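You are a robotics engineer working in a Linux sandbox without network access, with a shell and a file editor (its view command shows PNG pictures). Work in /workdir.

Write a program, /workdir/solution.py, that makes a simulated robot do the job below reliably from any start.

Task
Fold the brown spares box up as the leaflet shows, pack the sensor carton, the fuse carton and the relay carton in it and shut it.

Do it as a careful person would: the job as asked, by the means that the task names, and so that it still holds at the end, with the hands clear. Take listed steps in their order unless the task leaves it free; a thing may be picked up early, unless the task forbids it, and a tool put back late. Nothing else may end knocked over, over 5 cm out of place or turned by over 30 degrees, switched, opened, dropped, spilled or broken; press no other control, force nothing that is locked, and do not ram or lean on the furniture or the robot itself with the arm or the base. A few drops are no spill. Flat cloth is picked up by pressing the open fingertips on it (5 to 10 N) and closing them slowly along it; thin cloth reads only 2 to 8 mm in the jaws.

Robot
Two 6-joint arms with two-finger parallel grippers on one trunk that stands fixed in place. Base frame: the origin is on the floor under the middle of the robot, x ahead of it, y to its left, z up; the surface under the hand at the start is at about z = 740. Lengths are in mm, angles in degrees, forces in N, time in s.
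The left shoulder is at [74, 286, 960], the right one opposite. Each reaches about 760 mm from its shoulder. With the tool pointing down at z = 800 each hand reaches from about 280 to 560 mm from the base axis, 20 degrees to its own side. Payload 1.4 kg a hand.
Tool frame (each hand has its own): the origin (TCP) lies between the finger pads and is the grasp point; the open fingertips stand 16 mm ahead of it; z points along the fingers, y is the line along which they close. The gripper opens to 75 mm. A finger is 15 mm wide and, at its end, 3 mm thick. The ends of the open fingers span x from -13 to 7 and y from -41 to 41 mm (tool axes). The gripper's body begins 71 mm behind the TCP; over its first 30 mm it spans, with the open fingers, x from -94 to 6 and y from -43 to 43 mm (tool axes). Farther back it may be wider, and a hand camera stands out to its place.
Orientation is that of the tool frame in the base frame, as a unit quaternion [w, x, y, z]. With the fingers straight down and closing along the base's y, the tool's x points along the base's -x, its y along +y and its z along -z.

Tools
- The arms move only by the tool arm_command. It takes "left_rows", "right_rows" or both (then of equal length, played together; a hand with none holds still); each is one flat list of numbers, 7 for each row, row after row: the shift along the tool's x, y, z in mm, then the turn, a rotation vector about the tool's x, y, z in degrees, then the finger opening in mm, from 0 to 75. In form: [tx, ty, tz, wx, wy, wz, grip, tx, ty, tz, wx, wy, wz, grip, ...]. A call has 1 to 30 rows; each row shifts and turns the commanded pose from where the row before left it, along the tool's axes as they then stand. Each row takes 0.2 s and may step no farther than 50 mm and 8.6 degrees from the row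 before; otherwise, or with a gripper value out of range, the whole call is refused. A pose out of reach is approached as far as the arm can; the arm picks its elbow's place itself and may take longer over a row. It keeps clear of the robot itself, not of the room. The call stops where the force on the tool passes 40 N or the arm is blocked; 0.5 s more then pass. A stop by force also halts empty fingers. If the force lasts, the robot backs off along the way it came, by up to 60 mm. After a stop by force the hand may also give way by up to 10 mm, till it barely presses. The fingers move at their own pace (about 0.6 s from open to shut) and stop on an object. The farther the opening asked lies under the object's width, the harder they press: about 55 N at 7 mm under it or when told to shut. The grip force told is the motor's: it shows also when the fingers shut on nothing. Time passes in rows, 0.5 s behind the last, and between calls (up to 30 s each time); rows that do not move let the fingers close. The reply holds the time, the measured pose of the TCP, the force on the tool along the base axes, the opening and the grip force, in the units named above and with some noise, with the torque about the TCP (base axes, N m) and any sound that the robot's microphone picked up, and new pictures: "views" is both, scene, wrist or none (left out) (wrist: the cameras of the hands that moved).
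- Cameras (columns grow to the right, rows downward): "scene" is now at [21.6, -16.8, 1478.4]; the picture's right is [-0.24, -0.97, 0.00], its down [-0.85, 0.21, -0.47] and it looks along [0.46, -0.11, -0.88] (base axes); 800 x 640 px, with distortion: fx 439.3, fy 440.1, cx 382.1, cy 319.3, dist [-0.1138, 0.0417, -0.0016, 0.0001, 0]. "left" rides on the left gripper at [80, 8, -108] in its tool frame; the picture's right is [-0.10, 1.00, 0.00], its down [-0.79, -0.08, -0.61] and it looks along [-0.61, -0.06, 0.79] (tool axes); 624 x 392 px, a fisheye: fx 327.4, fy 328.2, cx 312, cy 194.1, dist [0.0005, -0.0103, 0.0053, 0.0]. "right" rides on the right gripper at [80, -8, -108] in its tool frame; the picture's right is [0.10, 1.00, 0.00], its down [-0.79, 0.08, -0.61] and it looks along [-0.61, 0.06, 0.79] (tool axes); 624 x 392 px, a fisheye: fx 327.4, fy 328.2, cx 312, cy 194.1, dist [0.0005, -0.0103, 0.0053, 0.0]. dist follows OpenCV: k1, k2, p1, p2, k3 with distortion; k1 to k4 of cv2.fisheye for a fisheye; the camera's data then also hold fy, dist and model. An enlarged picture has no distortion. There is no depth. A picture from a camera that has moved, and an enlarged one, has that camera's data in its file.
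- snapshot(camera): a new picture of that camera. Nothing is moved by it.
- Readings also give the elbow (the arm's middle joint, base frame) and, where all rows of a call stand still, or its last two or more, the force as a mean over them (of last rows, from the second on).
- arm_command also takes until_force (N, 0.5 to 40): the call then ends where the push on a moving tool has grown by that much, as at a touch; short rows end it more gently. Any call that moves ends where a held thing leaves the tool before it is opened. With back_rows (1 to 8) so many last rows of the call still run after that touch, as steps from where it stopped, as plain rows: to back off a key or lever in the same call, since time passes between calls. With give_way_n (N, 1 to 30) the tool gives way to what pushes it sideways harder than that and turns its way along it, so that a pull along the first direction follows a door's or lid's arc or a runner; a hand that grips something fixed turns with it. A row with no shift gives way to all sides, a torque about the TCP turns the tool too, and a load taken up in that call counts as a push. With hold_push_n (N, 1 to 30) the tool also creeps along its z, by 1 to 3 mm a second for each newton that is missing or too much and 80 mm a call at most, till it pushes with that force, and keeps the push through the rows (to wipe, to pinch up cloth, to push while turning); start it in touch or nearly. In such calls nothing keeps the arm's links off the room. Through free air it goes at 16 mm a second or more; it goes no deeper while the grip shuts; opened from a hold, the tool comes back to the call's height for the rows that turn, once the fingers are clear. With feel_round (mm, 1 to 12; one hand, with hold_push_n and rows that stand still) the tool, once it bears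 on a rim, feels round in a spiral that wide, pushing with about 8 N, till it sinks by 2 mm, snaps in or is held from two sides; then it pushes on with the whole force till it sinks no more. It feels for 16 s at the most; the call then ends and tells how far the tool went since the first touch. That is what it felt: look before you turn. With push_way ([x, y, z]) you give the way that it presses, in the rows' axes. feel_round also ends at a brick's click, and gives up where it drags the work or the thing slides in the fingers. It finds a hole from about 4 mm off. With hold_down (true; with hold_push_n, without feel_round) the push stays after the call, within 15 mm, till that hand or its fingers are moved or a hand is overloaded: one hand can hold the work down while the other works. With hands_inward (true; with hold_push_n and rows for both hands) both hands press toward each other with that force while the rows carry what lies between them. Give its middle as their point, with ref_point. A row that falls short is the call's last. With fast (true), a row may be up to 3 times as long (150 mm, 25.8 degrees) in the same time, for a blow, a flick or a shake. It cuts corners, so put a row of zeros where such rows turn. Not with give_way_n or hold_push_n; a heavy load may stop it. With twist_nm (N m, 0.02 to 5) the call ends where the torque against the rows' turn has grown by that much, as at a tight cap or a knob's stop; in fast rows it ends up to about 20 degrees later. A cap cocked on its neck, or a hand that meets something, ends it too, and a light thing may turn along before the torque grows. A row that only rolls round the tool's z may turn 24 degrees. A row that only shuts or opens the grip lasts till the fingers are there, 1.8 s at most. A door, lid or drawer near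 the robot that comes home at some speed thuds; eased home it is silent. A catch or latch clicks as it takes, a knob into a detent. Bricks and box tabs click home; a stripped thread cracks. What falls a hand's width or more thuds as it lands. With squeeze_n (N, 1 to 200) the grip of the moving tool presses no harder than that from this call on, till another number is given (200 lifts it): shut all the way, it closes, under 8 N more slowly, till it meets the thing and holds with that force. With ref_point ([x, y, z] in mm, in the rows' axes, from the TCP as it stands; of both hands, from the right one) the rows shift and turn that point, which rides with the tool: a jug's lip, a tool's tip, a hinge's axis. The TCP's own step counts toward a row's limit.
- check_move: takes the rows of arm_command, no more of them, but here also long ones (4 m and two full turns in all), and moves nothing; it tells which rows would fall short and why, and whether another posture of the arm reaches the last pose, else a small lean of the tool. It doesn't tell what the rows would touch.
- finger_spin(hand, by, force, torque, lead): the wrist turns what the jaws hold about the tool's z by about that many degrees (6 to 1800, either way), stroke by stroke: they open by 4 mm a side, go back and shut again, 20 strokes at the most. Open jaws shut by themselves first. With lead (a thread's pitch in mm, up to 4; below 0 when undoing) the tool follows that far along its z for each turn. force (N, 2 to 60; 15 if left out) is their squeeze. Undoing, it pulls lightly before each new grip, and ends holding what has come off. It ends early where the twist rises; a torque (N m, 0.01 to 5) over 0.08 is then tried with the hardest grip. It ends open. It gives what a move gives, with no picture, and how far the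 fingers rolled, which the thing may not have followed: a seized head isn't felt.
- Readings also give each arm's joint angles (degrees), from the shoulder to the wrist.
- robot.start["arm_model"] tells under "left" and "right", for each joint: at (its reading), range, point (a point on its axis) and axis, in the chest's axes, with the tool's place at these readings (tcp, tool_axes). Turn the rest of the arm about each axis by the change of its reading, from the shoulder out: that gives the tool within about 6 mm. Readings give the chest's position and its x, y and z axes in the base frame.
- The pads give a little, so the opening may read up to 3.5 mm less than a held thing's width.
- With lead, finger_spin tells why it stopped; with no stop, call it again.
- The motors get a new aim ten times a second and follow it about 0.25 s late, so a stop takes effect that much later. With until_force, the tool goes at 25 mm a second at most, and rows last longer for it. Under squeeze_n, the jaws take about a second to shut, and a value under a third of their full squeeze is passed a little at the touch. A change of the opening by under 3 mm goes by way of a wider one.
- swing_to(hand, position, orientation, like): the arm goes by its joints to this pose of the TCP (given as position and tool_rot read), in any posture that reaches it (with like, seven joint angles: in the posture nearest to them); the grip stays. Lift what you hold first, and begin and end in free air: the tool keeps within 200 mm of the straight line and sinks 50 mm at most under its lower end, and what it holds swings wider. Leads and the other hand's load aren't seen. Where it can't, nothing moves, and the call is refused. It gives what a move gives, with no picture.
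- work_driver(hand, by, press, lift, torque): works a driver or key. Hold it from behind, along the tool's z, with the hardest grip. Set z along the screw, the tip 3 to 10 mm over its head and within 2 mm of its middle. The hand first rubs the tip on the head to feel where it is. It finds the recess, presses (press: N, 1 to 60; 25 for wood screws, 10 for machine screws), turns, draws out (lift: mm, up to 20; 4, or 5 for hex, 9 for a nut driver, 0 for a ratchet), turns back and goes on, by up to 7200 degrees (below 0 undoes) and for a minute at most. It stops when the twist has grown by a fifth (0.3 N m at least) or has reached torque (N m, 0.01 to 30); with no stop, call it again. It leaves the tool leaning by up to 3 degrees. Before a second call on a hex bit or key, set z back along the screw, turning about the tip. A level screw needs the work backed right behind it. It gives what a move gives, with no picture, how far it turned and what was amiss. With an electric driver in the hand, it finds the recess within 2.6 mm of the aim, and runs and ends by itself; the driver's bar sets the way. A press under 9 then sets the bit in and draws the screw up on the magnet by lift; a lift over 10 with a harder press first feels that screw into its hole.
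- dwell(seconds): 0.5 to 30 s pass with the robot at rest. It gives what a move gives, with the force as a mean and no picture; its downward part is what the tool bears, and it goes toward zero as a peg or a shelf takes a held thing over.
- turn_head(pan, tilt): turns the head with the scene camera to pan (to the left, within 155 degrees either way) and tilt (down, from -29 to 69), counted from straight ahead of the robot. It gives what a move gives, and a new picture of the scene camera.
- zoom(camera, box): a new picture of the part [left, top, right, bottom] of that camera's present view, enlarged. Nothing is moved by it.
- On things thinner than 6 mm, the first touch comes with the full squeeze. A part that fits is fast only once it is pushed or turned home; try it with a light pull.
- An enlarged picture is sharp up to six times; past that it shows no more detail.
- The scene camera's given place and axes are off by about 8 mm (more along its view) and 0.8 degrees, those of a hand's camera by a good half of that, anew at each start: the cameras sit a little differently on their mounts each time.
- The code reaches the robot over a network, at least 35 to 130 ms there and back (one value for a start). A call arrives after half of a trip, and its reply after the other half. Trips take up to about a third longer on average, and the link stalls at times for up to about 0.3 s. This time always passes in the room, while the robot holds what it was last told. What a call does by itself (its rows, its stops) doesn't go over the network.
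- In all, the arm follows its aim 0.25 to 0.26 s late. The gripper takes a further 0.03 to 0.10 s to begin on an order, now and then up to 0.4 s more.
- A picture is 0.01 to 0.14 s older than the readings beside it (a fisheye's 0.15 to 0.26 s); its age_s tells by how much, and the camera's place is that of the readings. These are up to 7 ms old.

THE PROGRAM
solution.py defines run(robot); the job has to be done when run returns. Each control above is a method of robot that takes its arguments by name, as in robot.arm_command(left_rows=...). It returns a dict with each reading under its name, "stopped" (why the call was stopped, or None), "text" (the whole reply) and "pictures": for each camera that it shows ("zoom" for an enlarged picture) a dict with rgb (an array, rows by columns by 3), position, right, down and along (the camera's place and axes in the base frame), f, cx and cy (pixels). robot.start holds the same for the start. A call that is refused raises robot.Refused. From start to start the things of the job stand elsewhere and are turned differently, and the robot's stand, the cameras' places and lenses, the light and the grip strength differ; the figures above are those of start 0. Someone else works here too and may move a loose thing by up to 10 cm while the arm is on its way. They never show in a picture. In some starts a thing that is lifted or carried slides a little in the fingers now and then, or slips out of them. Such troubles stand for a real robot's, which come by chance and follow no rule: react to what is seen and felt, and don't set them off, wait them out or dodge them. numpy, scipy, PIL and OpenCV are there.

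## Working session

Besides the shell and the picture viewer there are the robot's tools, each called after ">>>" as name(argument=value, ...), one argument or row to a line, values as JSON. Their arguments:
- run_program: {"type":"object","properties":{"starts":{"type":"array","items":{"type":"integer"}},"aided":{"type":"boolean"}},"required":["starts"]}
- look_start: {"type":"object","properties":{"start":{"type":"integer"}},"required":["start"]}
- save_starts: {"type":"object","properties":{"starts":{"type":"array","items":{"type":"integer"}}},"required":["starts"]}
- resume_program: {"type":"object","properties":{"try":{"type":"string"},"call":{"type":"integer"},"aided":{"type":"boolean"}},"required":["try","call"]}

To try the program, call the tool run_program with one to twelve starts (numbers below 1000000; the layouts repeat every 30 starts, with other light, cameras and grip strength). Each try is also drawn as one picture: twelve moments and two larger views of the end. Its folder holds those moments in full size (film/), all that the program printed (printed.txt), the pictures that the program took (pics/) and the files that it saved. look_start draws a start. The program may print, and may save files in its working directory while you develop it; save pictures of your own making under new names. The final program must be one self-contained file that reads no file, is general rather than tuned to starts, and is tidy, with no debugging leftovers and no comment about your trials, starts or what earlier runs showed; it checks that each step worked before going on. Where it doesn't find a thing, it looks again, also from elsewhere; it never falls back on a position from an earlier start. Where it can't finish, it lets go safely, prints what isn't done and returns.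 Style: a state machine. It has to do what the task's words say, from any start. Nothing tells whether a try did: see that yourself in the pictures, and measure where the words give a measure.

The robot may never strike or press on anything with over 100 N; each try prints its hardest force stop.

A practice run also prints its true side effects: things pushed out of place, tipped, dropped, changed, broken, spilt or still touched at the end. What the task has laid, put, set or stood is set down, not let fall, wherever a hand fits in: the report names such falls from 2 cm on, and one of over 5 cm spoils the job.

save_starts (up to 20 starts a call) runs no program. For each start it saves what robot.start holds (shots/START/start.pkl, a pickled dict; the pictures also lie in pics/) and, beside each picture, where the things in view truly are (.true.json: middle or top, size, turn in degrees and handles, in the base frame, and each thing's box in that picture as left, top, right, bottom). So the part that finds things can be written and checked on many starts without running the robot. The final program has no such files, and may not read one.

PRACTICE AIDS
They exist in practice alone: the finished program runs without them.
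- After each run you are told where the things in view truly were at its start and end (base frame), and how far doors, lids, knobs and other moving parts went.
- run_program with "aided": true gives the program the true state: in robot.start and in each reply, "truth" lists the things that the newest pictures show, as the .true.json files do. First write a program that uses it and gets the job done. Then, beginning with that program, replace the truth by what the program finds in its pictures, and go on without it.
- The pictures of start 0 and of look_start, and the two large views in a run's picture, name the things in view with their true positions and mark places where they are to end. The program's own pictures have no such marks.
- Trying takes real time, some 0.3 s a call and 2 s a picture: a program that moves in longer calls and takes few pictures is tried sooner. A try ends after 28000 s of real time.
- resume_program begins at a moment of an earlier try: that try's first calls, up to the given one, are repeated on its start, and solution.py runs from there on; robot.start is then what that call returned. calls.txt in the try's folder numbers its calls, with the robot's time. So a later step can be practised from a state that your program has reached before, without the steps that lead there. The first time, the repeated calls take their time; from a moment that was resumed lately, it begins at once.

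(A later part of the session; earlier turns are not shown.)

View /workdir/pics/a.png

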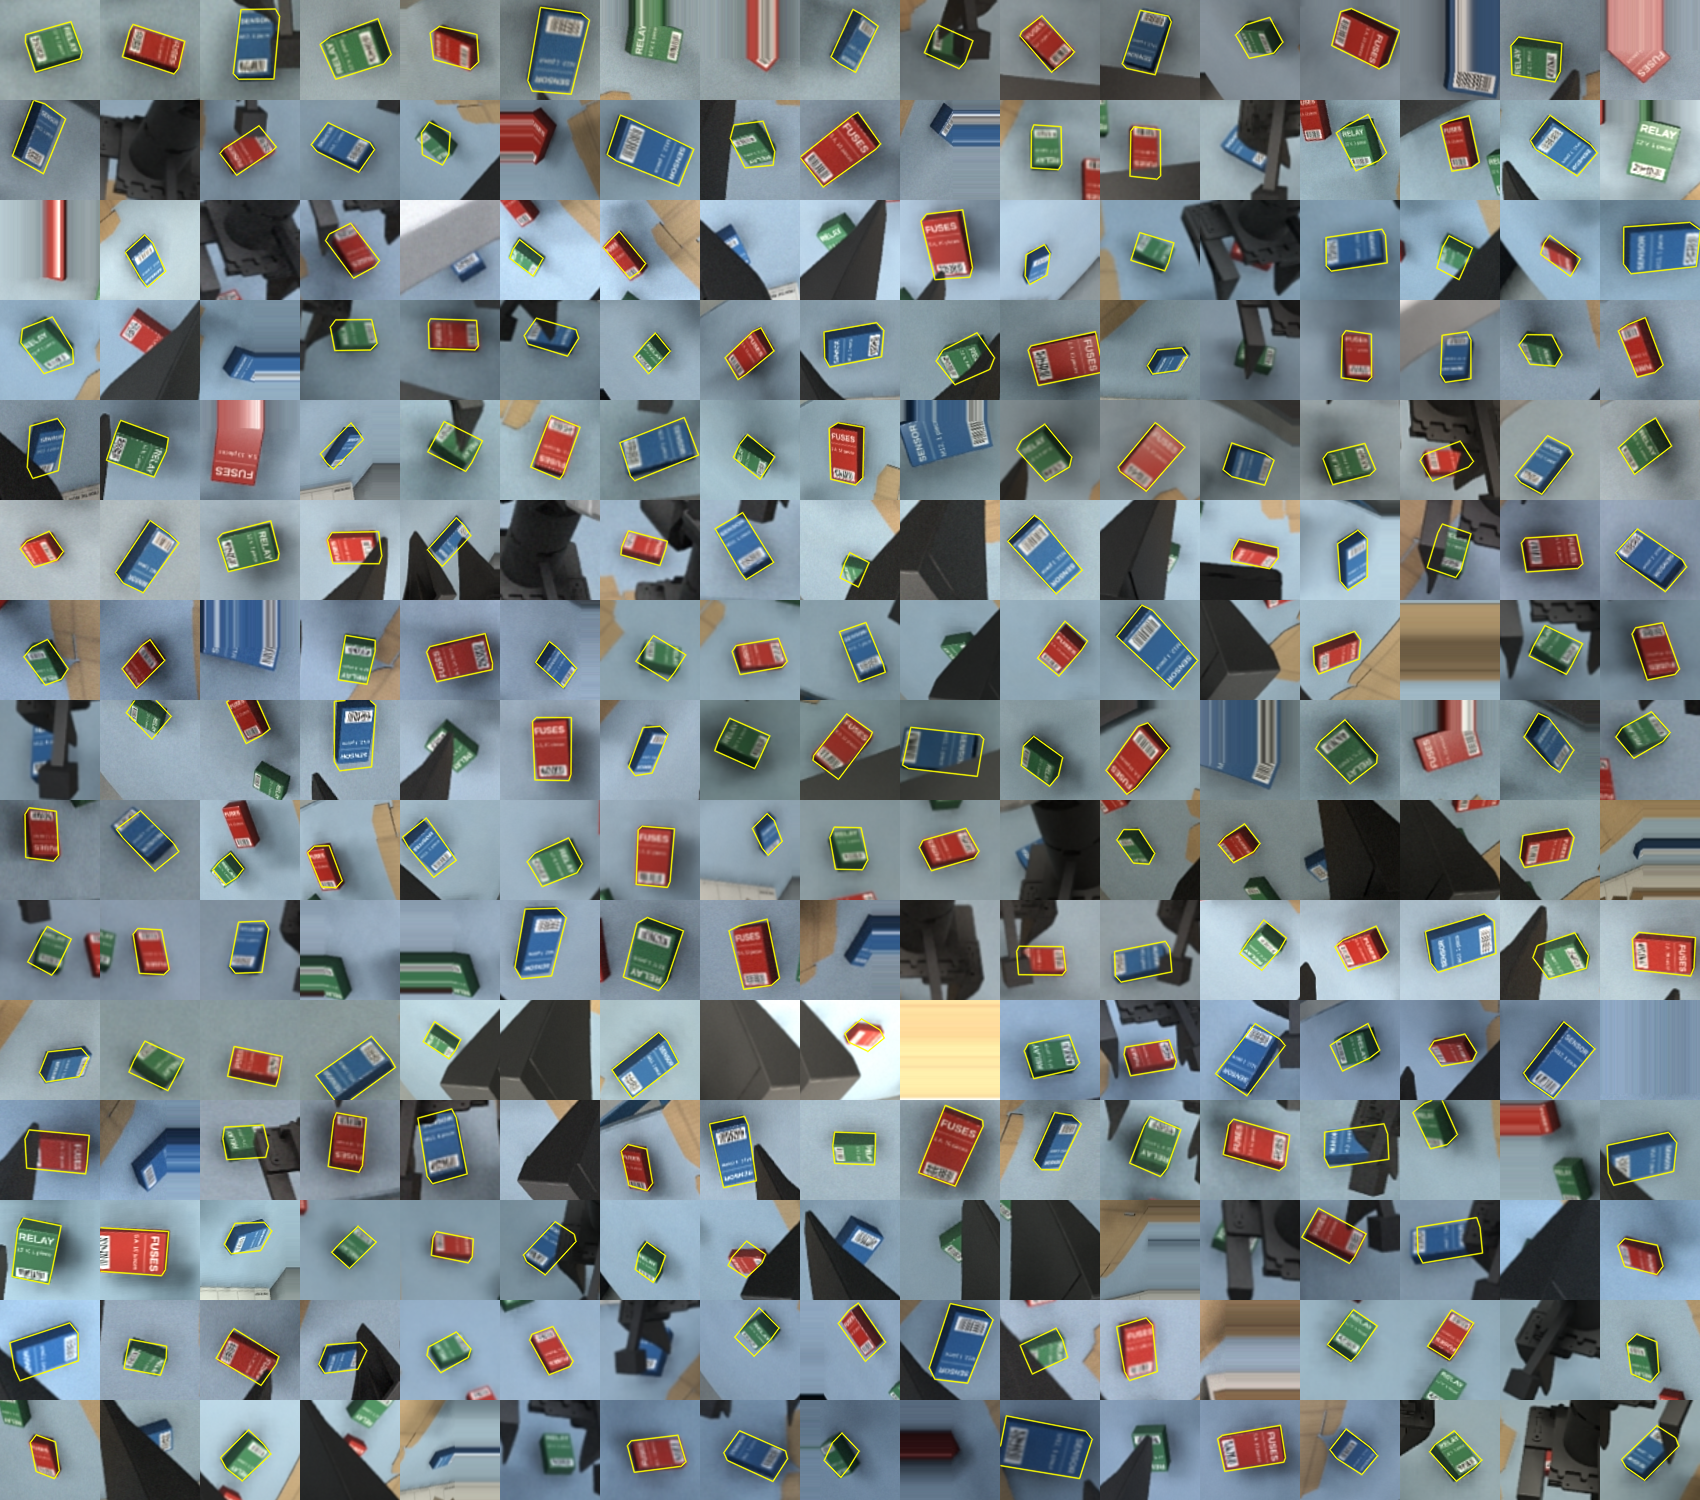

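```bash
cd /workdir && ls && wc -l p?.py dev.py && cat p1.py
```

```text
cam.py
cfg.json
ck.sh
d.sh
dev.py
dry.py
dry2.py
e1.py
e10.py
e2.py
e3.py
e4.py
e5.py
e6.py
e7.py
e7_066.py
e8.py
e9.py
final.py
geo.py
kin.py
kin2.py
lay.py
lib0.py
lib1.py
lib2.py
m.sh
mk.sh
mont.py
p1.py
p2.py
p3.py
p4.py
p5.py
p6.py
pics
rect.py
resume.txt
runs
shots
solution.py
start0
stop.txt
summ.py
t.py
tc.py
tf.py
tg.py
tu.py
tv.py
v0.py
v1.py
v2.py
v3.py
v4.py
v5.py
v6.py
  188 p1.py
  264 p2.py
  335 p3.py
  270 p4.py
  387 p5.py
  286 p6.py
   69 dev.py
 1799 total
"""Fold the spares box, pack the three cartons in it and shut it.

A state machine works through the leaflet. Each state tests its goal on a
model of the box that is fitted to the head camera's picture, acts if the goal
is not met, and is tested again. Lengths are in mm, angles in degrees, forces
in N. The box frame lies on the table under the middle of the box's floor,
with x to the right and y toward the lid.
"""
from collections import Counter, namedtuple
from enum import Enum

import cv2
import numpy as np
from scipy.ndimage import uniform_filter1d
from scipy.optimize import least_squares


# ---------------------------------------------------------------- geometry

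X, Y, Z = np.eye(3)
RIGHT, LEFT = 1, -1
BACK, FRONT = 1, -1
SIDES = (RIGHT, LEFT)
TABLE = 740.0


class Trouble(Exception):
    """A step could not be carried out as planned."""


def cos_sin(angle):
    return np.cos(np.radians(angle)), np.sin(np.radians(angle))


def heading(angle):
    return np.array([*cos_sin(angle), 0.0])


def wrap(angle, period=360):
    return (angle + period / 2) % period - period / 2


def span(start, end, step):
    """Even steps from just after start up to end."""
    count = max(1, int(np.ceil(abs(end - start) / step)))
    return np.linspace(start, end, count + 1)[1:]


def turn(axis, angle=1.0):
    return cv2.Rodrigues(np.radians(np.asarray(axis, float) * angle))[0]


def turn_vector(rotation):
    return np.degrees(cv2.Rodrigues(rotation)[0].ravel())


def frame(axes=np.eye(3), origin=(0, 0, 0)):
    result = np.eye(4)
    result[:3, :3], result[:3, 3] = axes, origin
    return result


def apply(transform, points):
    return np.asarray(points, float) @ transform[:3, :3].T + transform[:3, 3]


def twist(values):
    """The transform of three shifts and a rotation vector."""
    return frame(turn(values[3:]), values[:3])


def about(point, axis, angle=1.0):
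    rotation = turn(axis, angle)
    return frame(rotation, point - rotation @ point)


def on_table(place):
    """The frame at (x, y, yaw); at yaw 0 its y points away from the robot."""
    return frame(turn(Z, place[2] - 90), (place[0], place[1], TABLE))


# ------------------------------------------------------ the box and cartons

CARD = 3.0
HALF_WIDTH, HALF_DEPTH = 101.5, 71.5
SIDE_EDGE = 139.8
LID_HINGE, LID_LENGTH, LID_HALF_WIDTH = 109.8, 132.9, 97.0
WALL_TOP = 41.0

Panel = namedtuple('Panel', 'parent hinge outward outline')


def both_halves(points):
    return points + [(-x, y) for x, y in reversed(points)]


def make_panels():
    panels = {
        'floor': Panel(None, (0, 0), 0, both_halves([(101.5, -71.5), (101.5, 71.5)])),
        'front': Panel('floor', (0, -71.5), 270, both_halves([(102.5, -109.7), (102.5, -71.5)])),
        'top': Panel('front', (0, -109.7), 270, both_halves([(98.5, -116.4), (98.5, -109.7)])),
        'inner': Panel('top', (0, -116.4), 270, both_halves([(96, -153), (98.5, -116.4)])),
        'back': Panel('floor', (0, 71.5), 90, both_halves([(101, 71.5), (101, 109.8)])),
        'lid': Panel('back', (0, 109.8), 90, both_halves([(97, 109.8), (97, 242.7)])),
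        'flap': Panel('lid', (0, 242.7), 90, both_halves([(91.5, 242.7), (80.5, 273)])),
    }
    for side in SIDES:
        def mirrored(*points):
            return [(x * side, y) for x, y in points]
        wall, outward = ('side', side), 90 - 90 * side
        panels[wall] = Panel('floor', (101.5 * side, 0), outward, mirrored(
            (101.5, -68.2), (139.8, -68.2), (139.8, 68.2), (101.5, 68.2)))
        panels['ear', side, FRONT] = Panel(wall, (0, -68.2), 270, mirrored(
            (104.5, -68.2), (138.2, -68.2), (138.2, -96.5), (128.5, -116.5), (104.5, -116.5)))
        panels['ear', side, BACK] = Panel(wall, (0, 68.2), 90, mirrored(
            (104.5, 68.2), (138.2, 68.2), (138.2, 94), (128.5, 114), (104.5, 114)))
        panels['wing', side] = Panel('lid', (97 * side, 0), outward, mirrored(
            (97, 236), (127, 224.5), (127, 148), (119, 133), (108, 121), (97, 116)))
    return panels


PANELS = make_panels()

# The right half of the flat blank's outline, as clockwise runs of cut edge.
OUTLINE = (
    ((0, 273), (80.5, 273), (91.5, 243)),
    ((98, 236), (127, 224.5), (127, 148), (119, 133), (110, 122.5), (103, 118)),
    ((128.5, 114), (138.2, 94), (138.2, 70)),
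    ((139.8, 68), (139.8, -68)),
    ((138.2, -70), (138.2, -96.5), (128.5, -116.5), (105.5, -116.5)),
    ((98.5, -120), (96, -152.5), (74, -152.5)),
    ((70, -155.5), (41, -155.5)),
    ((37, -152.5), (0, -152.5)),
)

# Width, length and height of each carton.
CARTONS = {'relay': (42, 60, 26), 'fuse': (40, 70, 20), 'sensor': (45, 85, 24)}


def slab(outline, height):
    return np.array([(x, y, z) for x, y in outline for z in (0, height)], float)


SLABS = {name: slab(panel.outline, CARD) for name, panel in PANELS.items()}


def carton_corners(name):
    width, length, height = CARTONS[name]
    return slab(both_halves([(width / 2, -length / 2), (width / 2, length / 2)]), height)


def panel_frames(angles, floor=np.eye(4)):
    """Where each panel of the flat blank has gone with these hinge angles."""
    frames = {None: floor}
    for name, panel in PANELS.items():
        frames[name] = frames[panel.parent]
        if angles.get(name):
            hinge = np.array([*panel.hinge, CARD / 2])
            frames[name] = frames[name] @ about(hinge, heading(panel.outward - 90), angles[name])
    return frames


class Box(dict):
    """The box's place ('x', 'y', 'yaw') and the angle at each panel's hinge."""

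    @classmethod
    def flat(cls):
        return cls(dict.fromkeys(['x', 'y', 'yaw', *PANELS], 0.0))

    def changed(self, changes):
        return Box({**self, **changes})

    def moved(self, place):
        return self.changed(dict(zip(('x', 'y', 'yaw'), place)))

    @property
    def place(self):
        return np.array([self['x'], self['y'], wrap(self['yaw'])])

    @property
    def frame(self):
        return on_table(self.place)

    def solids(self, tilt=np.eye(4)):
        frames = panel_frames(self, self.frame @ tilt)
        return [apply(frames[name], corners) for name, corners in SLABS.items()]
```

```bash
cd /workdir && cat p2.py
```

```text
# -------------------------------------------------------------------- arms

TIP = 16.0
WRIST_TO_TIP = np.array([44.0, 0.0, 166.3 + TIP])
UPPER_ARM, FOREARM, WRIST = np.array([0, 0, 264.0]), np.array([245, 0, 60.0]), 74.0
JOINT_LOW = np.array([-145, -85, 24, -86, -86, -115])
JOINT_HIGH = np.array([145, 115, 172, 86, 86, 115])
JOINT_STIFFNESS = np.array([85, 85, 90, 25, 22, 10])
JOINT_FRICTION = np.array([0.4, 1.0, 0.85, 0.9, 0.85, 0.85])
JOINT_DROOP = np.array([0, 0.2, 0, 0.2, 0, 0])
MAX_JOINT_LEAD, MAX_TOOL_LEAD = 9.0, 128.0
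# The hand's outermost corners (from the fingertips) and how near they may come.
HAND_CORNERS = np.array([(x, y * side, z) for side in SIDES
                         for x, y, z in ((94, 16, -140), (-94, 43, -104), (6, 43, -104))])
BODY_FRONT, BODY_TOP = 182.0, 930.0
HOLDING = 6.0

# A way point: the middle of the fingertips, the tool's axes, the opening, and
# the force that the fingertips are to exert there.
Way = namedtuple('Way', 'tip axes grip push', defaults=(0, (0, 0, 0)))
STILL = Way(None, None, None, None)


def pointing(face, lean=0, toward=None):
    """Tool axes with the fingers down and the gripper's body toward heading
    `face`; the fingertips lean by `lean` toward heading `toward`."""
    toward = face if toward is None else toward
    return turn(heading(toward - 90), lean) @ turn(Z, face) @ np.diag([-1.0, 1, -1])


def touching(point, axes, grip, spot, push=(0, 0, 0)):
    """The way point that brings `spot` of the hand (tool axes) to `point`."""
    return Way(np.asarray(point, float) - axes @ spot, axes, grip, push)


def mirror(way, side):
    """A way point of the right hand, as the hand on `side` would do it."""
    if side == RIGHT:
        return way
    flip = np.diag([-1.0, 1, 1])
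    return Way(None if way.tip is None else flip @ way.tip,
               None if way.axes is None else flip @ way.axes @ np.diag([1.0, -1, 1]),
               way.grip, None if way.push is None else flip @ way.push)


def carried(way, transform):
    """The way point after the frame it is given in has been moved."""
    rotation = transform[:3, :3]
    return Way(None if way.tip is None else apply(transform, way.tip),
               None if way.axes is None else rotation @ way.axes,
               way.grip, None if way.push is None else rotation @ way.push)


class Arm:
    """One arm: its kinematics, its calibration and the pose it was last given."""

    def __init__(self, side, reply):
        self.name = 'right' if side == RIGHT else 'left'
        self.shoulder = np.array([60.0, -300.0 * side, 960.0])
        self.joint_error, self.base_error = np.zeros(6), np.zeros(3)
        self.given_mount = np.linalg.inv(self.reading(reply)) @ camera_frame(reply['pictures'][self.name])
        self.mount = self.given_mount
        self.way = Way(None, None, reply[self.name + '_grip_width'])
        self.restart(reply)

    def reading(self, reply):
        """The frame of the fingertips as the motors tell it."""
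        w, *vector = reply[self.name + '_tool_rot']
        size = np.linalg.norm(vector)
        axes = turn(np.array(vector) / size, 2 * np.degrees(np.arctan2(size, w)))
        return frame(axes, reply[self.name + '_position'] + TIP * axes[:, 2])

    def true_pose(self, reply):
        pose = self.forward(self.inverse(self.reading(reply)) + self.joint_error)[0]
        pose[:3, 3] += self.base_error
        return pose

    def restart(self, reply):
        """Take up the plan from where the arm has come to rest."""
        self.aim = self.reading(reply)
        self.drift = np.zeros(6)
        self.settle(reply)

    def settle(self, reply):
        pose = self.true_pose(reply)
        self.way = Way(pose[:3, 3], pose[:3, :3], self.way.grip, np.zeros(3))
        self.joints = self.inverse(self.reading(reply))

    def forward(self, joints):
        """The fingertips' frame, and its shift (mm) and turn per radian of each joint."""
        links = (20 * X, UPPER_ARM, FOREARM, WRIST * X, 0 * X, 0 * X)
        axes, point, pivots = np.eye(3), self.shoulder, []
        for axis, angle, link in zip((Z, Y, Y, Y, Z, X), joints - [0, 0, 90, 0, 0, 0], links):
            pivots.append((axes @ axis, point))
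            axes = axes @ turn(axis, angle)
            point = point + axes @ link
        axes = axes @ turn(Y, 90)
        tip = point + axes @ WRIST_TO_TIP
        turns, points = map(np.array, zip(*pivots))
        return frame(axes, tip), np.hstack([np.cross(turns, tip - points), turns]).T

    def inverse(self, pose):
        wrist = pose[:3, 3] - pose[:3, :3] @ WRIST_TO_TIP - self.shoulder
        yaw = np.arctan2(wrist[1], wrist[0])
        hand = turn(Z, -np.degrees(yaw)) @ pose[:3, :3] @ turn(Y, -90)
        pitch = np.pi / 2 - np.arctan2(hand[0, 0], -hand[2, 0])
        swing, roll = np.arcsin(hand[1, 0]), np.arctan2(-hand[1, 2], hand[1, 1])
        out = np.hypot(*wrist[:2]) - 20 - WRIST * np.cos(pitch)
        up = wrist[2] + WRIST * np.sin(pitch)
        upper, fore, reach = UPPER_ARM[2], np.linalg.norm(FOREARM), np.hypot(out, up)

        def corner(a, b, opposite):
            return np.arccos(np.clip((a * a + b * b - opposite ** 2) / (2 * a * b), -1, 1))

        lift = np.arctan2(out, up) - corner(upper, reach, fore)
        elbow = np.pi + np.arctan2(FOREARM[2], FOREARM[0]) - corner(upper, fore, reach)
        return np.degrees([yaw, lift, elbow, pitch + np.pi / 2 - lift - elbow, swing, roll])

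    def joints_for(self, tip, axes):
        """The readings that put the fingertips truly there, or None if out of reach."""
        joints = self.inverse(frame(axes, tip - self.base_error)) - self.joint_error
        if (joints < JOINT_LOW).any() or (joints > JOINT_HIGH).any():
            return None
        corners = apply(self.forward(joints)[0], HAND_CORNERS)
        return None if ((corners[:, 0] < BODY_FRONT) & (corners[:, 2] < BODY_TOP)).any() else joints

    def nearest_joints(self, tip, axes, most=60):
        """Like joints_for, but the tool leans by up to `most` to get there."""
        across = np.cross(tip - self.shoulder, Z)
        across /= np.linalg.norm(across)
        for lean in sorted(range(-most, most + 1), key=abs):
            joints = self.joints_for(tip, turn(across, lean) @ axes)
            if joints is not None:
                return joints
        return None

    def resolve(self, way):
        """Fill in what a way point leaves as it is."""
        return Way(*(old if new is None else new for old, new in zip(self.way, way)))

    def aim_for(self, way):
        """The pose to command so that the soft joints reach `way` and exert its push."""
        joints = self.nearest_joints(way.tip, way.axes)
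        if joints is None:
            raise Trouble(f'the {self.name} hand cannot reach {np.round(way.tip)}')
        self.drift = np.clip(self.drift + (joints - self.joints) / 0.12, -1, 1)
        self.way, self.joints = way, joints
        lever = self.forward(joints)[1][:3]
        lead = lever.T @ way.push / 1000 / JOINT_STIFFNESS
        excess = max(1, np.linalg.norm(lever @ lead) / MAX_TOOL_LEAD,
                     np.degrees(np.abs(lead).max()) / MAX_JOINT_LEAD)
        joints = joints + np.degrees(lead) / excess + JOINT_FRICTION * self.drift - JOINT_DROOP
        return self.forward(np.clip(joints, JOINT_LOW - 2, JOINT_HIGH + 2))[0]

    def step_to(self, pose):
        """The shift of the TCP (base axes) and the turn (tool axes) from the last aim."""
        shift = apply(pose, -TIP * Z) - apply(self.aim, -TIP * Z)
        return shift, turn_vector(self.aim[:3, :3].T @ pose[:3, :3])

    def rows_needed(self, pose):
        shift, rotation = self.step_to(pose)
        return 1 + int(max(np.linalg.norm(shift) / 49.5, np.linalg.norm(rotation) / 8.5))

    def rows_to(self, pose, count):
        shift, rotation = self.step_to(pose)
        axes, self.aim = self.aim[:3, :3], pose
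        return [[*(axes @ turn(rotation, row / count)).T @ shift / count,
                 *rotation / count, np.clip(self.way.grip, 0, 75)] for row in range(count)]


class Hands:
    """Moves both arms along way points."""

    ROW_SHIFT, ROW_TURN, ROW_PUSH, ROWS_PER_CALL = 25.0, 6.0, 8.0, 30

    def __init__(self, robot):
        self.robot, self.reply = robot, robot.start
        self.arms = {side: Arm(side, robot.start) for side in SIDES}
        self.clicks = 0
        self.laden = None

    def plan(self, paths):
        rows = {side: [] for side in paths}
        for index in range(max(map(len, paths.values()))):
            legs, count = {}, 1
            for side, path in paths.items():
                start = self.arms[side].way
                end = self.arms[side].resolve(path[min(index, len(path) - 1)])
                rotation = turn_vector(start.axes.T @ end.axes)
                legs[side] = start, end, rotation
                count = max(count, np.linalg.norm(end.tip - start.tip) / self.ROW_SHIFT,
                            np.linalg.norm(rotation) / self.ROW_TURN,
                            np.linalg.norm(end.push - start.push) / self.ROW_PUSH)
            for part in span(0, count, 1) / count:
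                aims = {side: self.arms[side].aim_for(Way(
                    start.tip + (end.tip - start.tip) * part, start.axes @ turn(rotation, part),
                    start.grip + (end.grip - start.grip) * part,
                    start.push + (end.push - start.push) * part))
                    for side, (start, end, rotation) in legs.items()}
                needed = max(self.arms[side].rows_needed(aim) for side, aim in aims.items())
                for side, aim in aims.items():
                    rows[side] += self.arms[side].rows_to(aim, needed)
        return rows

    def follow(self, paths, work=np.eye(4), **options):
        """Play each hand's way points, given in the frame `work`, side by side."""
        paths = {side: [carried(way, work) for way in path] for side, path in paths.items() if path}
        before = {side: dict(vars(self.arms[side])) for side in paths}
        try:
            rows = self.plan(paths)
        except Trouble:
            for side in paths:
                vars(self.arms[side]).update(before[side])
            raise
        total = max(map(len, rows.values()))
        for first in range(0, total, self.ROWS_PER_CALL):
            last = first + self.ROWS_PER_CALL
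            self.send({side: rows[side][first:last] for side in rows}, options if last >= total else {})

    def send(self, rows, options):
        lists = {self.arms[side].name + '_rows': np.ravel(rows[side]).tolist() for side in rows}
        try:
            self.reply = self.robot.arm_command(**lists, **options)
            self.clicks += (self.reply.get('heard') or '').count('click')
            failure = self.reply['stopped'] or ('out of reach' in self.reply['text'] and 'out of reach')
        except self.robot.Refused as refusal:
            failure = str(refusal)
        if failure:
            for side in rows:
                self.arms[side].restart(self.reply)
            raise Trouble(failure)

    def player(self, work, side=RIGHT):
        """A function that plays paths written for the right hand leading and the
        left one helping; with side LEFT it plays their mirror image."""
        def play(lead=(), helper=(), **options):
            self.follow({side: [mirror(way, side) for way in lead],
                         -side: [mirror(way, side) for way in helper]}, work, **options)
        return play

    def both(self, path, work, **options):
        """The right hand follows the path and the left one its mirror image."""
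        self.player(work)(path, [mirror(way, LEFT) for way in path], **options)

    def wait(self, seconds):
        self.reply = self.robot.dwell(seconds=seconds)

    def squeeze(self, side):
        return self.reply[self.arms[side].name + '_gripper_force']

    def let_go(self):
        """Set down what is carried, stop pushing, open the fingers and draw them clear."""
        if self.laden:
            tip, axes, grip, _ = self.arms[self.laden].way
            side, self.laden = self.laden, None
            if self.squeeze(side) > HOLDING:
                self.follow({side: [Way((*tip[:2], z), axes, grip) for z in span(tip[2], TABLE, 6)]})
        paths = {}
        for side, arm in self.arms.items():
            tip, axes, grip, _ = arm.way
            wide, back = min(75, grip + 20), tip - 40 * axes[:, 2]
            paths[side] = [Way(tip, axes, grip), Way(tip, axes, wide), STILL, Way(back, axes, wide),
                           Way((*back[:2], np.clip(back[2], TABLE + 110, TABLE + 220)), axes, wide)]
        self.follow(paths)
```

```bash
cd /workdir && cat p3.py
```

```text
# ------------------------------------------------------------------ vision

CELL = 4.0
PLAN = np.stack(np.meshgrid(np.arange(60, 900, CELL), np.arange(-700, 700, CELL), TABLE,
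                            indexing='ij'), -1)[:, :, 0]
OPEN_FINGERTIPS = np.array([[6.3, 39.45, -1], [6.3, -39.45, -1]])
# Expected size of the errors in each camera's given place and in the arms' readings.
HEAD_SPREAD = np.array([5, 5, 10, 0.6, 0.6, 0.6])
MOUNT_SPREAD = np.array([2.5, 2.5, 5, 0.3, 0.3, 0.3])
HAND_SPREAD = np.array([15, 15, 10, 4, 4, 4])
ARM_SPREAD = np.array([1.2, 1, 1, 2, 2, 2, 15, 15, 8])
ARM_SAG = np.array([0, -0.4, -0.2, 2.3, 0, 0, 6, 0, -3])


def camera_frame(picture):
    axes = np.stack([picture['right'], picture['down'], picture['along']], 1)
    return frame(axes, picture['position'])


def disc(diameter):
    size = int(diameter) // 2 * 2 + 1
    return cv2.getStructuringElement(cv2.MORPH_ELLIPSE, (size, size))


def sample(layer, pixels):
    pixels = np.float32(pixels).reshape(-1, np.shape(pixels)[-2], 2)
    return cv2.remap(np.float32(layer), pixels, None, cv2.INTER_LINEAR)


def along_line(corners):
    """Points one unit apart along a line through these corners, and its normal at each."""
    points, normals = [], []
    for start, end in zip(corners[:-1], corners[1:]):
        length = np.linalg.norm(end - start) + 1e-6
        count = max(1, round(length))
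        points.append(start + np.outer((np.arange(count) + 0.5) / count, end - start))
        normals.append(np.tile((end - start)[::-1] * [-1, 1] / length, (count, 1)))
    return np.vstack(points), np.vstack(normals)


def paint(shape, outlines):
    """A mask of the convex hulls of these sets of (column, row) points."""
    mask = np.zeros(shape, np.uint8)
    for outline in outlines:
        hull = cv2.convexHull(np.int32(np.clip(outline, -4000, 4000) * 16))
        cv2.fillConvexPoly(mask, hull, 1, shift=4)
    return mask


def cells(points):
    """The (column, row) of points in the plan of the table."""
    return (np.asarray(points)[..., 1::-1] - PLAN[0, 0, 1::-1]) / CELL


def climb(score, values, moves, rounds=4):
    """Raise score(values) by trying each move both ways, in ever smaller steps."""
    best = score(values)
    for scale in 0.5 ** np.arange(rounds):
        for _ in range(10):
            before = best
            for move in moves:
                for step in (scale, -scale):
                    trial = {**values, **{key: values[key] + step * by for key, by in move.items()}}
                    result = score(trial)
                    if result > best:
                        best, values = result, trial
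                        break
            if best == before:
                break
    return values


def outline_samples():
    """Points every 4 mm on the flat blank's outline, and its outward normals."""
    runs = [np.stack(along_line(np.array(run) / 4)) * [side, 1] for run in OUTLINE for side in SIDES]
    points, normals = np.pad(np.hstack(runs), ((0, 0), (0, 0), (0, 1)))
    return 4 * points, normals


EDGE_POINTS, EDGE_NORMALS = outline_samples()
PLACE_MOVES = [{'x': 4}, {'y': 4}, {'yaw': 2}]


class View:
    """A picture, the camera's frame, and which pixels show card or table."""

    def __init__(self, picture, camera):
        self.lens, self.camera = picture, camera
        self.rgb = cv2.GaussianBlur(np.float32(picture['rgb']), (0, 0), 0.8)
        red, green, blue = np.moveaxis(self.rgb / (self.rgb.sum(2, keepdims=True) + 30), 2, 0)
        warmth = red - blue
        bright = self.rgb.max(2) > 70
        muted = (red - green < 0.17) & (green - np.maximum(red, blue) < 0.05)
        brown = muted & bright & (warmth > np.percentile(warmth[bright], 15) + 0.17)
        card = np.median(warmth[brown]) if brown.any() else 0.15
        cool = bright & (warmth < card - 0.19)
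        table = np.median(warmth[cool]) if cool.any() else card - 0.23
        self.tints = {'sensor': warmth < table - 0.09, 'fuse': red - green > 0.17,
                      'relay': green - np.maximum(red, blue) > 0.04}
        self.browness = np.where(muted, (warmth - table) / (card - table), 0.4)
        self.evidence = np.float32(np.interp(self.browness, [-0.6, -0.4, 0.1, 0.3, 0.5, 0.75],
                                             [0, -1, -1, 0, 0, 1]))
        # Where card meets table, unmix the two, so that shaded card keeps its true extent.
        ratio = np.median(blue[brown] / red[brown]) if brown.any() else 0.6
        share = self.rgb[..., 2] - ratio * self.rgb[..., 0]
        share /= np.maximum(cv2.dilate(share, disc(7)), 1)
        border = cv2.morphologyEx(self.evidence, cv2.MORPH_GRADIENT, disc(7)) > 1.6
        self.evidence[border] = np.clip(4 * (0.62 - share[border]), -1, 1)

    def project(self, points, camera=None):
        camera, lens = self.camera if camera is None else camera, self.lens
        x, y, z = np.moveaxis((points - camera[:3, 3]) @ camera[:3, :3], -1, 0)
        k = lens.get('dist')
        if lens.get('model') == 'fisheye':
            radius = np.hypot(x, y) + 1e-9
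            angle = np.arctan2(radius, z)
            scale = angle * np.polyval([*k[::-1], 1], angle ** 2) / radius
            x, y = x * scale, y * scale
        else:
            x, y = x / z, y / z
            if lens.get('model'):
                square = x * x + y * y
                scale = np.polyval([k[4], k[1], k[0], 1], square)
                x, y = (x * scale + 2 * k[2] * x * y + k[3] * (square + 2 * x * x),
                        y * scale + 2 * k[3] * x * y + k[2] * (square + 2 * y * y))
        return np.stack([lens['cx'] + lens['f'] * x, lens['cy'] + lens.get('fy', lens['f']) * y], -1)

    def plan(self, layer, height=0):
        """A layer of the picture as seen from above."""
        return sample(layer, self.project(PLAN + height * Z))

    def silhouette(self, solids):
        pixels = self.project(np.vstack(solids))
        return paint(self.evidence.shape, np.split(pixels, np.cumsum([len(s) for s in solids[:-1]])))

    def shadow(self, solids):
        """The cells of the plan that these solids hide from the camera."""
        eye = self.camera[:3, 3]
        return paint(PLAN.shape[:2], [
            cells(eye + (solid - eye) * (TABLE - eye[2]) / (solid[:, 2:] - eye[2])) for solid in solids])

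    def card_score(self, solids):
        """Card pixels inside the solids' silhouette, less the others there."""
        mask = self.silhouette(solids)
        return (cv2.mean(self.evidence, mask)[0] - 0.15) * cv2.countNonZero(mask)

    def agreement(self, box):
        """Near 1 where the box's silhouette is filled with card and ends with it."""
        mask = self.silhouette(box.solids())
        rim = cv2.dilate(mask, disc(np.sqrt(mask.sum()) / 10)) - mask
        filling = np.where(sum(self.tints.values()), 1, self.evidence)
        return cv2.mean(filling, mask)[0] - cv2.mean(np.maximum(self.evidence, 0), rim)[0]

    def search_box(self, box):
        """Find the box, in its present shape, anywhere on the table."""
        plan, found = self.plan(self.evidence) - 0.15, []
        row, column, reach = 100, 175, 80
        for yaw in range(-180, 180, 6):
            shape = self.shadow(box.moved((*PLAN[row, column, :2], yaw)).solids())
            shape = np.float32(shape[row - reach:row + reach + 1, column - reach:column + reach + 1])
            _, score, _, cell = cv2.minMaxLoc(cv2.filter2D(plan, -1, shape, borderType=cv2.BORDER_CONSTANT))
            found.append((score, (*PLAN[cell[1], cell[0], :2], yaw)))
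        best = max(found)[1]
        opposite = max(item for item in found if abs(wrap(item[1][2] - best[2])) > 90)[1]
        return max((self.fit_box(box.moved(place)) for place in (best, opposite)),
                   key=lambda fitted: self.card_score(fitted.solids()))

    def fit_box(self, box, hinges=None):
        """Refine the box's place, and measure the hinges within their given ranges."""
        hinges = hinges or {}
        shade = np.log(self.rgb[..., 0] + 20)
        flutes = cv2.GaussianBlur(cv2.morphologyEx(shade, cv2.MORPH_BLACKHAT, disc(7)), (0, 0), 1.2)
        shade = cv2.morphologyEx(shade, cv2.MORPH_OPEN, disc(5))

        def relief(solid):
            """How a panel stands out: by its shading, and by the flutes in its cut edge."""
            corners = self.project(solid)
            hull = cv2.convexHull(np.float32(corners))[:, 0]
            pixels, across = along_line(np.vstack([hull, hull[:1]]))
            contrast = np.abs(sample(shade, pixels + 2 * across) - sample(shade, pixels - 2 * across))
            rim = along_line((corners[2::2] + corners[3::2])[:max(2, len(corners) // 2 - 2)] / 2)[0]
            return 3 * contrast.sum() + 20 * sample(flutes, rim).sum()

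        def score(values, raised=()):
            solids = dict(zip(PANELS, Box(values).solids()))
            return self.card_score(list(solids.values())) + sum(relief(solids[name]) for name in raised)

        moves = PLACE_MOVES + [{name: 2} for name in ('front', 'back', 'lid') if name in hinges]
        if 'back' in hinges and 'lid' in hinges:
            moves.append({'back': 4, 'lid': -5})
        box = Box(climb(score, box, PLACE_MOVES))
        for _ in range(2 if hinges else 0):
            for name, (low, high) in hinges.items():
                raised = [name] if name == 'flap' or isinstance(name, tuple) else []
                box = max((box.changed({name: angle}) for angle in np.arange(low, high + 1, 3.0)),
                          key=lambda trial: score(trial, raised))
                box = Box(climb(lambda values: score(values, raised), box, [{name: 1.5}], 2))
            box = Box(climb(score, box, moves))
        return box

    def find_carton(self, name, region, floor=0.0):
        """The carton's (x, y, yaw) if it lies flat and in plain view in `region` of the plan."""
        width, length, height = CARTONS[name]
        tint = self.plan(self.tints[name], floor + height * 0.7) * region
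        size = round(length / CELL)
        _, share, _, (column, row) = cv2.minMaxLoc(cv2.GaussianBlur(tint, (0, 0), size / 3))
        if share < 0.15:
            return None
        filled = cv2.morphologyEx(np.uint8(self.tints[name]), cv2.MORPH_CLOSE, disc(7))
        ground = cv2.morphologyEx(np.abs(self.evidence), cv2.MORPH_OPEN, disc(5))
        evidence = np.float32(np.where(filled, 1, -0.5 * ground))

        def solid(place):
            return apply(on_table(list(place.values())), carton_corners(name)) + floor * Z

        def score(place):
            return cv2.mean(evidence, self.silhouette([solid(place)]))[0]

        x, y, _ = PLAN[row, column]
        moves = [{'x': 4}, {'y': 4}, {'yaw': 6}]
        starts = sorted(({'x': x, 'y': y, 'yaw': yaw} for yaw in range(0, 180, 15)), key=score)
        place = max((climb(score, start, moves) for start in starts[-3:]), key=score)
        pixels = self.project(solid(place))
        whole = (pixels > 0).all() and (pixels < evidence.shape[::-1]).all()
        return np.array(list(place.values())) if whole and score(place) > 0.4 else None

    def table_top(self):
        """Masks of the plan: where the table is seen, and all that it covers."""
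        blue = np.abs(self.browness) < 0.2
        blue &= self.rgb[..., 2] > 0.45 * np.median(self.rgb[..., 2][blue])
        seen = cv2.morphologyEx(np.uint8(self.plan(blue) > 0.5), cv2.MORPH_CLOSE, disc(3))
        broad = cv2.morphologyEx(seen, cv2.MORPH_OPEN, disc(15))
        _, labels, stats, _ = cv2.connectedComponentsWithStats(broad)
        areas = stats[:, cv2.CC_STAT_AREA]
        parts = np.argwhere((labels > 0) & (areas[labels] > 0.1 * areas[1:].max(initial=0)))
        if not len(parts):
            raise Trouble('the table is not in view')
        return seen > 0, paint(seen.shape, [parts[:, ::-1]]) > 0

    def blank_edges(self, camera, reach):
        """Points of the flat blank's outline, where the picture shows them, and the
        direction across the edge; `camera` is given in the box frame."""
        facing = ((camera[:3, 3] - EDGE_POINTS) * EDGE_NORMALS).sum(1) > 0
        points = EDGE_POINTS + np.outer(~facing, CARD * Z)
        pixels = self.project(points, camera)

        def offset(other):
            return self.project(other, camera) - pixels

        across = offset(points + np.cross(Z, EDGE_NORMALS))[:, ::-1] * [-1, 1]
        across *= (np.sign((offset(points + EDGE_NORMALS) * across).sum(1))
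                   / np.linalg.norm(across, axis=1))[:, None]
        thickness = np.abs((offset(EDGE_POINTS + CARD * Z) * across).sum(1))
        steps = np.arange(-reach - 1, reach + 1.1, 0.5)

        def profile(layer, shift, smooth):
            line = pixels[:, None] + (steps + np.reshape(shift, (-1, 1)))[..., None] * across[:, None]
            return uniform_filter1d(sample(layer, line), smooth, axis=1)

        rise = np.gradient(profile(self.rgb[..., 2], 0, 3), axis=1)
        valid = ((profile(self.evidence, -2.5 - thickness, 5) > 0.5)
                 & (profile(self.evidence, 2.5, 5) < -0.4) & (np.abs(steps) <= reach) & (rise > 1))
        kept = np.nonzero(valid.any(1))[0]
        peak = (rise * valid)[kept].argmax(1)
        before, top, after = (rise[kept, peak + shift] for shift in (-1, 0, 1))
        found = steps[peak] + 0.5 * np.clip((before - after) / (2 * (before - 2 * top + after) - 1e-6), -1, 1)
        return points[kept], pixels[kept] + found[:, None] * across[kept], across[kept]

    def align(self, camera_for, spread, reaches):
        """The six values for which camera_for(values) sees the flat blank as the
        picture does, with their covariance; None if its outline is not matched."""
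        values = np.zeros(6)
        for reach in reaches:
            points, pixels, across = self.blank_edges(camera_for(values), reach)
            if len(points) < 40:
                return None

            def misfit(values):
                gaps = ((self.project(points, camera_for(values)) - pixels) * across).sum(1)
                gaps = gaps / max(1, reach / 4)
                return np.r_[2 * np.sign(gaps) * np.sqrt(np.log1p(gaps ** 2)), values / spread]

            fit = least_squares(misfit, values, x_scale=spread, max_nfev=20)
            values = fit.x
        if np.median(np.abs(fit.fun[:-6])) > 0.9 or np.abs(values / spread).max() > 4.5:
            return None
        return values, np.linalg.inv(fit.jac.T @ fit.jac)


def calibrate_mount(arm, pictures):
    """Correct the hand camera's place by where it sees the open fingertips."""
    view = View(pictures[0], arm.given_mount)
    light = cv2.GaussianBlur(np.float32(np.max([p['rgb'] for p in pictures], axis=(0, 3))), (0, 0), 0.6)
    tips = []
    for column, row in np.int32(view.project(OPEN_FINGERTIPS)) - [35, 30]:
        window = cv2.resize(light[row:row + 80, column:column + 70], None, fx=4, fy=4,
                            interpolation=cv2.INTER_CUBIC)
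        dark = np.uint8(window < (np.percentile(window, 3) + np.median(window)) / 2)
        _, labels, stats, _ = cv2.connectedComponentsWithStats(dark)
        rows, columns = np.nonzero(labels == 1 + stats[1:, cv2.CC_STAT_AREA].argmax())
        apex = np.array([columns[rows < rows.min() + 10].mean(), rows.min()])
        tips.append((apex + 0.5) / 4 - 0.5 + [column, row])

    def misfit(values):
        gaps = view.project(OPEN_FINGERTIPS, arm.given_mount @ twist(values)) - tips
        return np.r_[2 * gaps.ravel(), values / MOUNT_SPREAD]

    fit = least_squares(misfit, np.zeros(6))
    if fit.cost < 12:
        arm.mount = arm.given_mount @ twist(fit.x)


def calibrate_arm(arm, blank, replies):
    """Work out the errors of the arm's readings from its camera's views of the flat blank."""
    weight = np.diag(ARM_SPREAD ** -2.0)
    total, matched = weight @ ARM_SAG, 0
    to_box = np.linalg.inv(blank.frame)
    for reply in replies:
        read = arm.reading(reply)

        def camera_for(values):
            return to_box @ frame(turn(values[3:]) @ read[:3, :3], read[:3, 3] + values[:3]) @ arm.mount

        view = View(reply['pictures'][arm.name], read @ arm.mount)
        result = view.align(camera_for, HAND_SPREAD, (60, 40, 25, 12, 5, 3))
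        if result:
            error, covariance = result
            lever = arm.forward(arm.inverse(read))[1]
            effect = np.block([[np.radians(lever[:3]), np.eye(3)], [lever[3:], np.zeros((3, 3))]])
            trust = effect.T @ np.linalg.inv(2 * covariance + np.diag([1.2] * 3 + [0.1] * 3))
            weight, total, matched = weight + trust @ effect, total + trust @ error, matched + 1
    arm.joint_error, arm.base_error = np.split(np.linalg.solve(weight, total), [6])
    return matched
```

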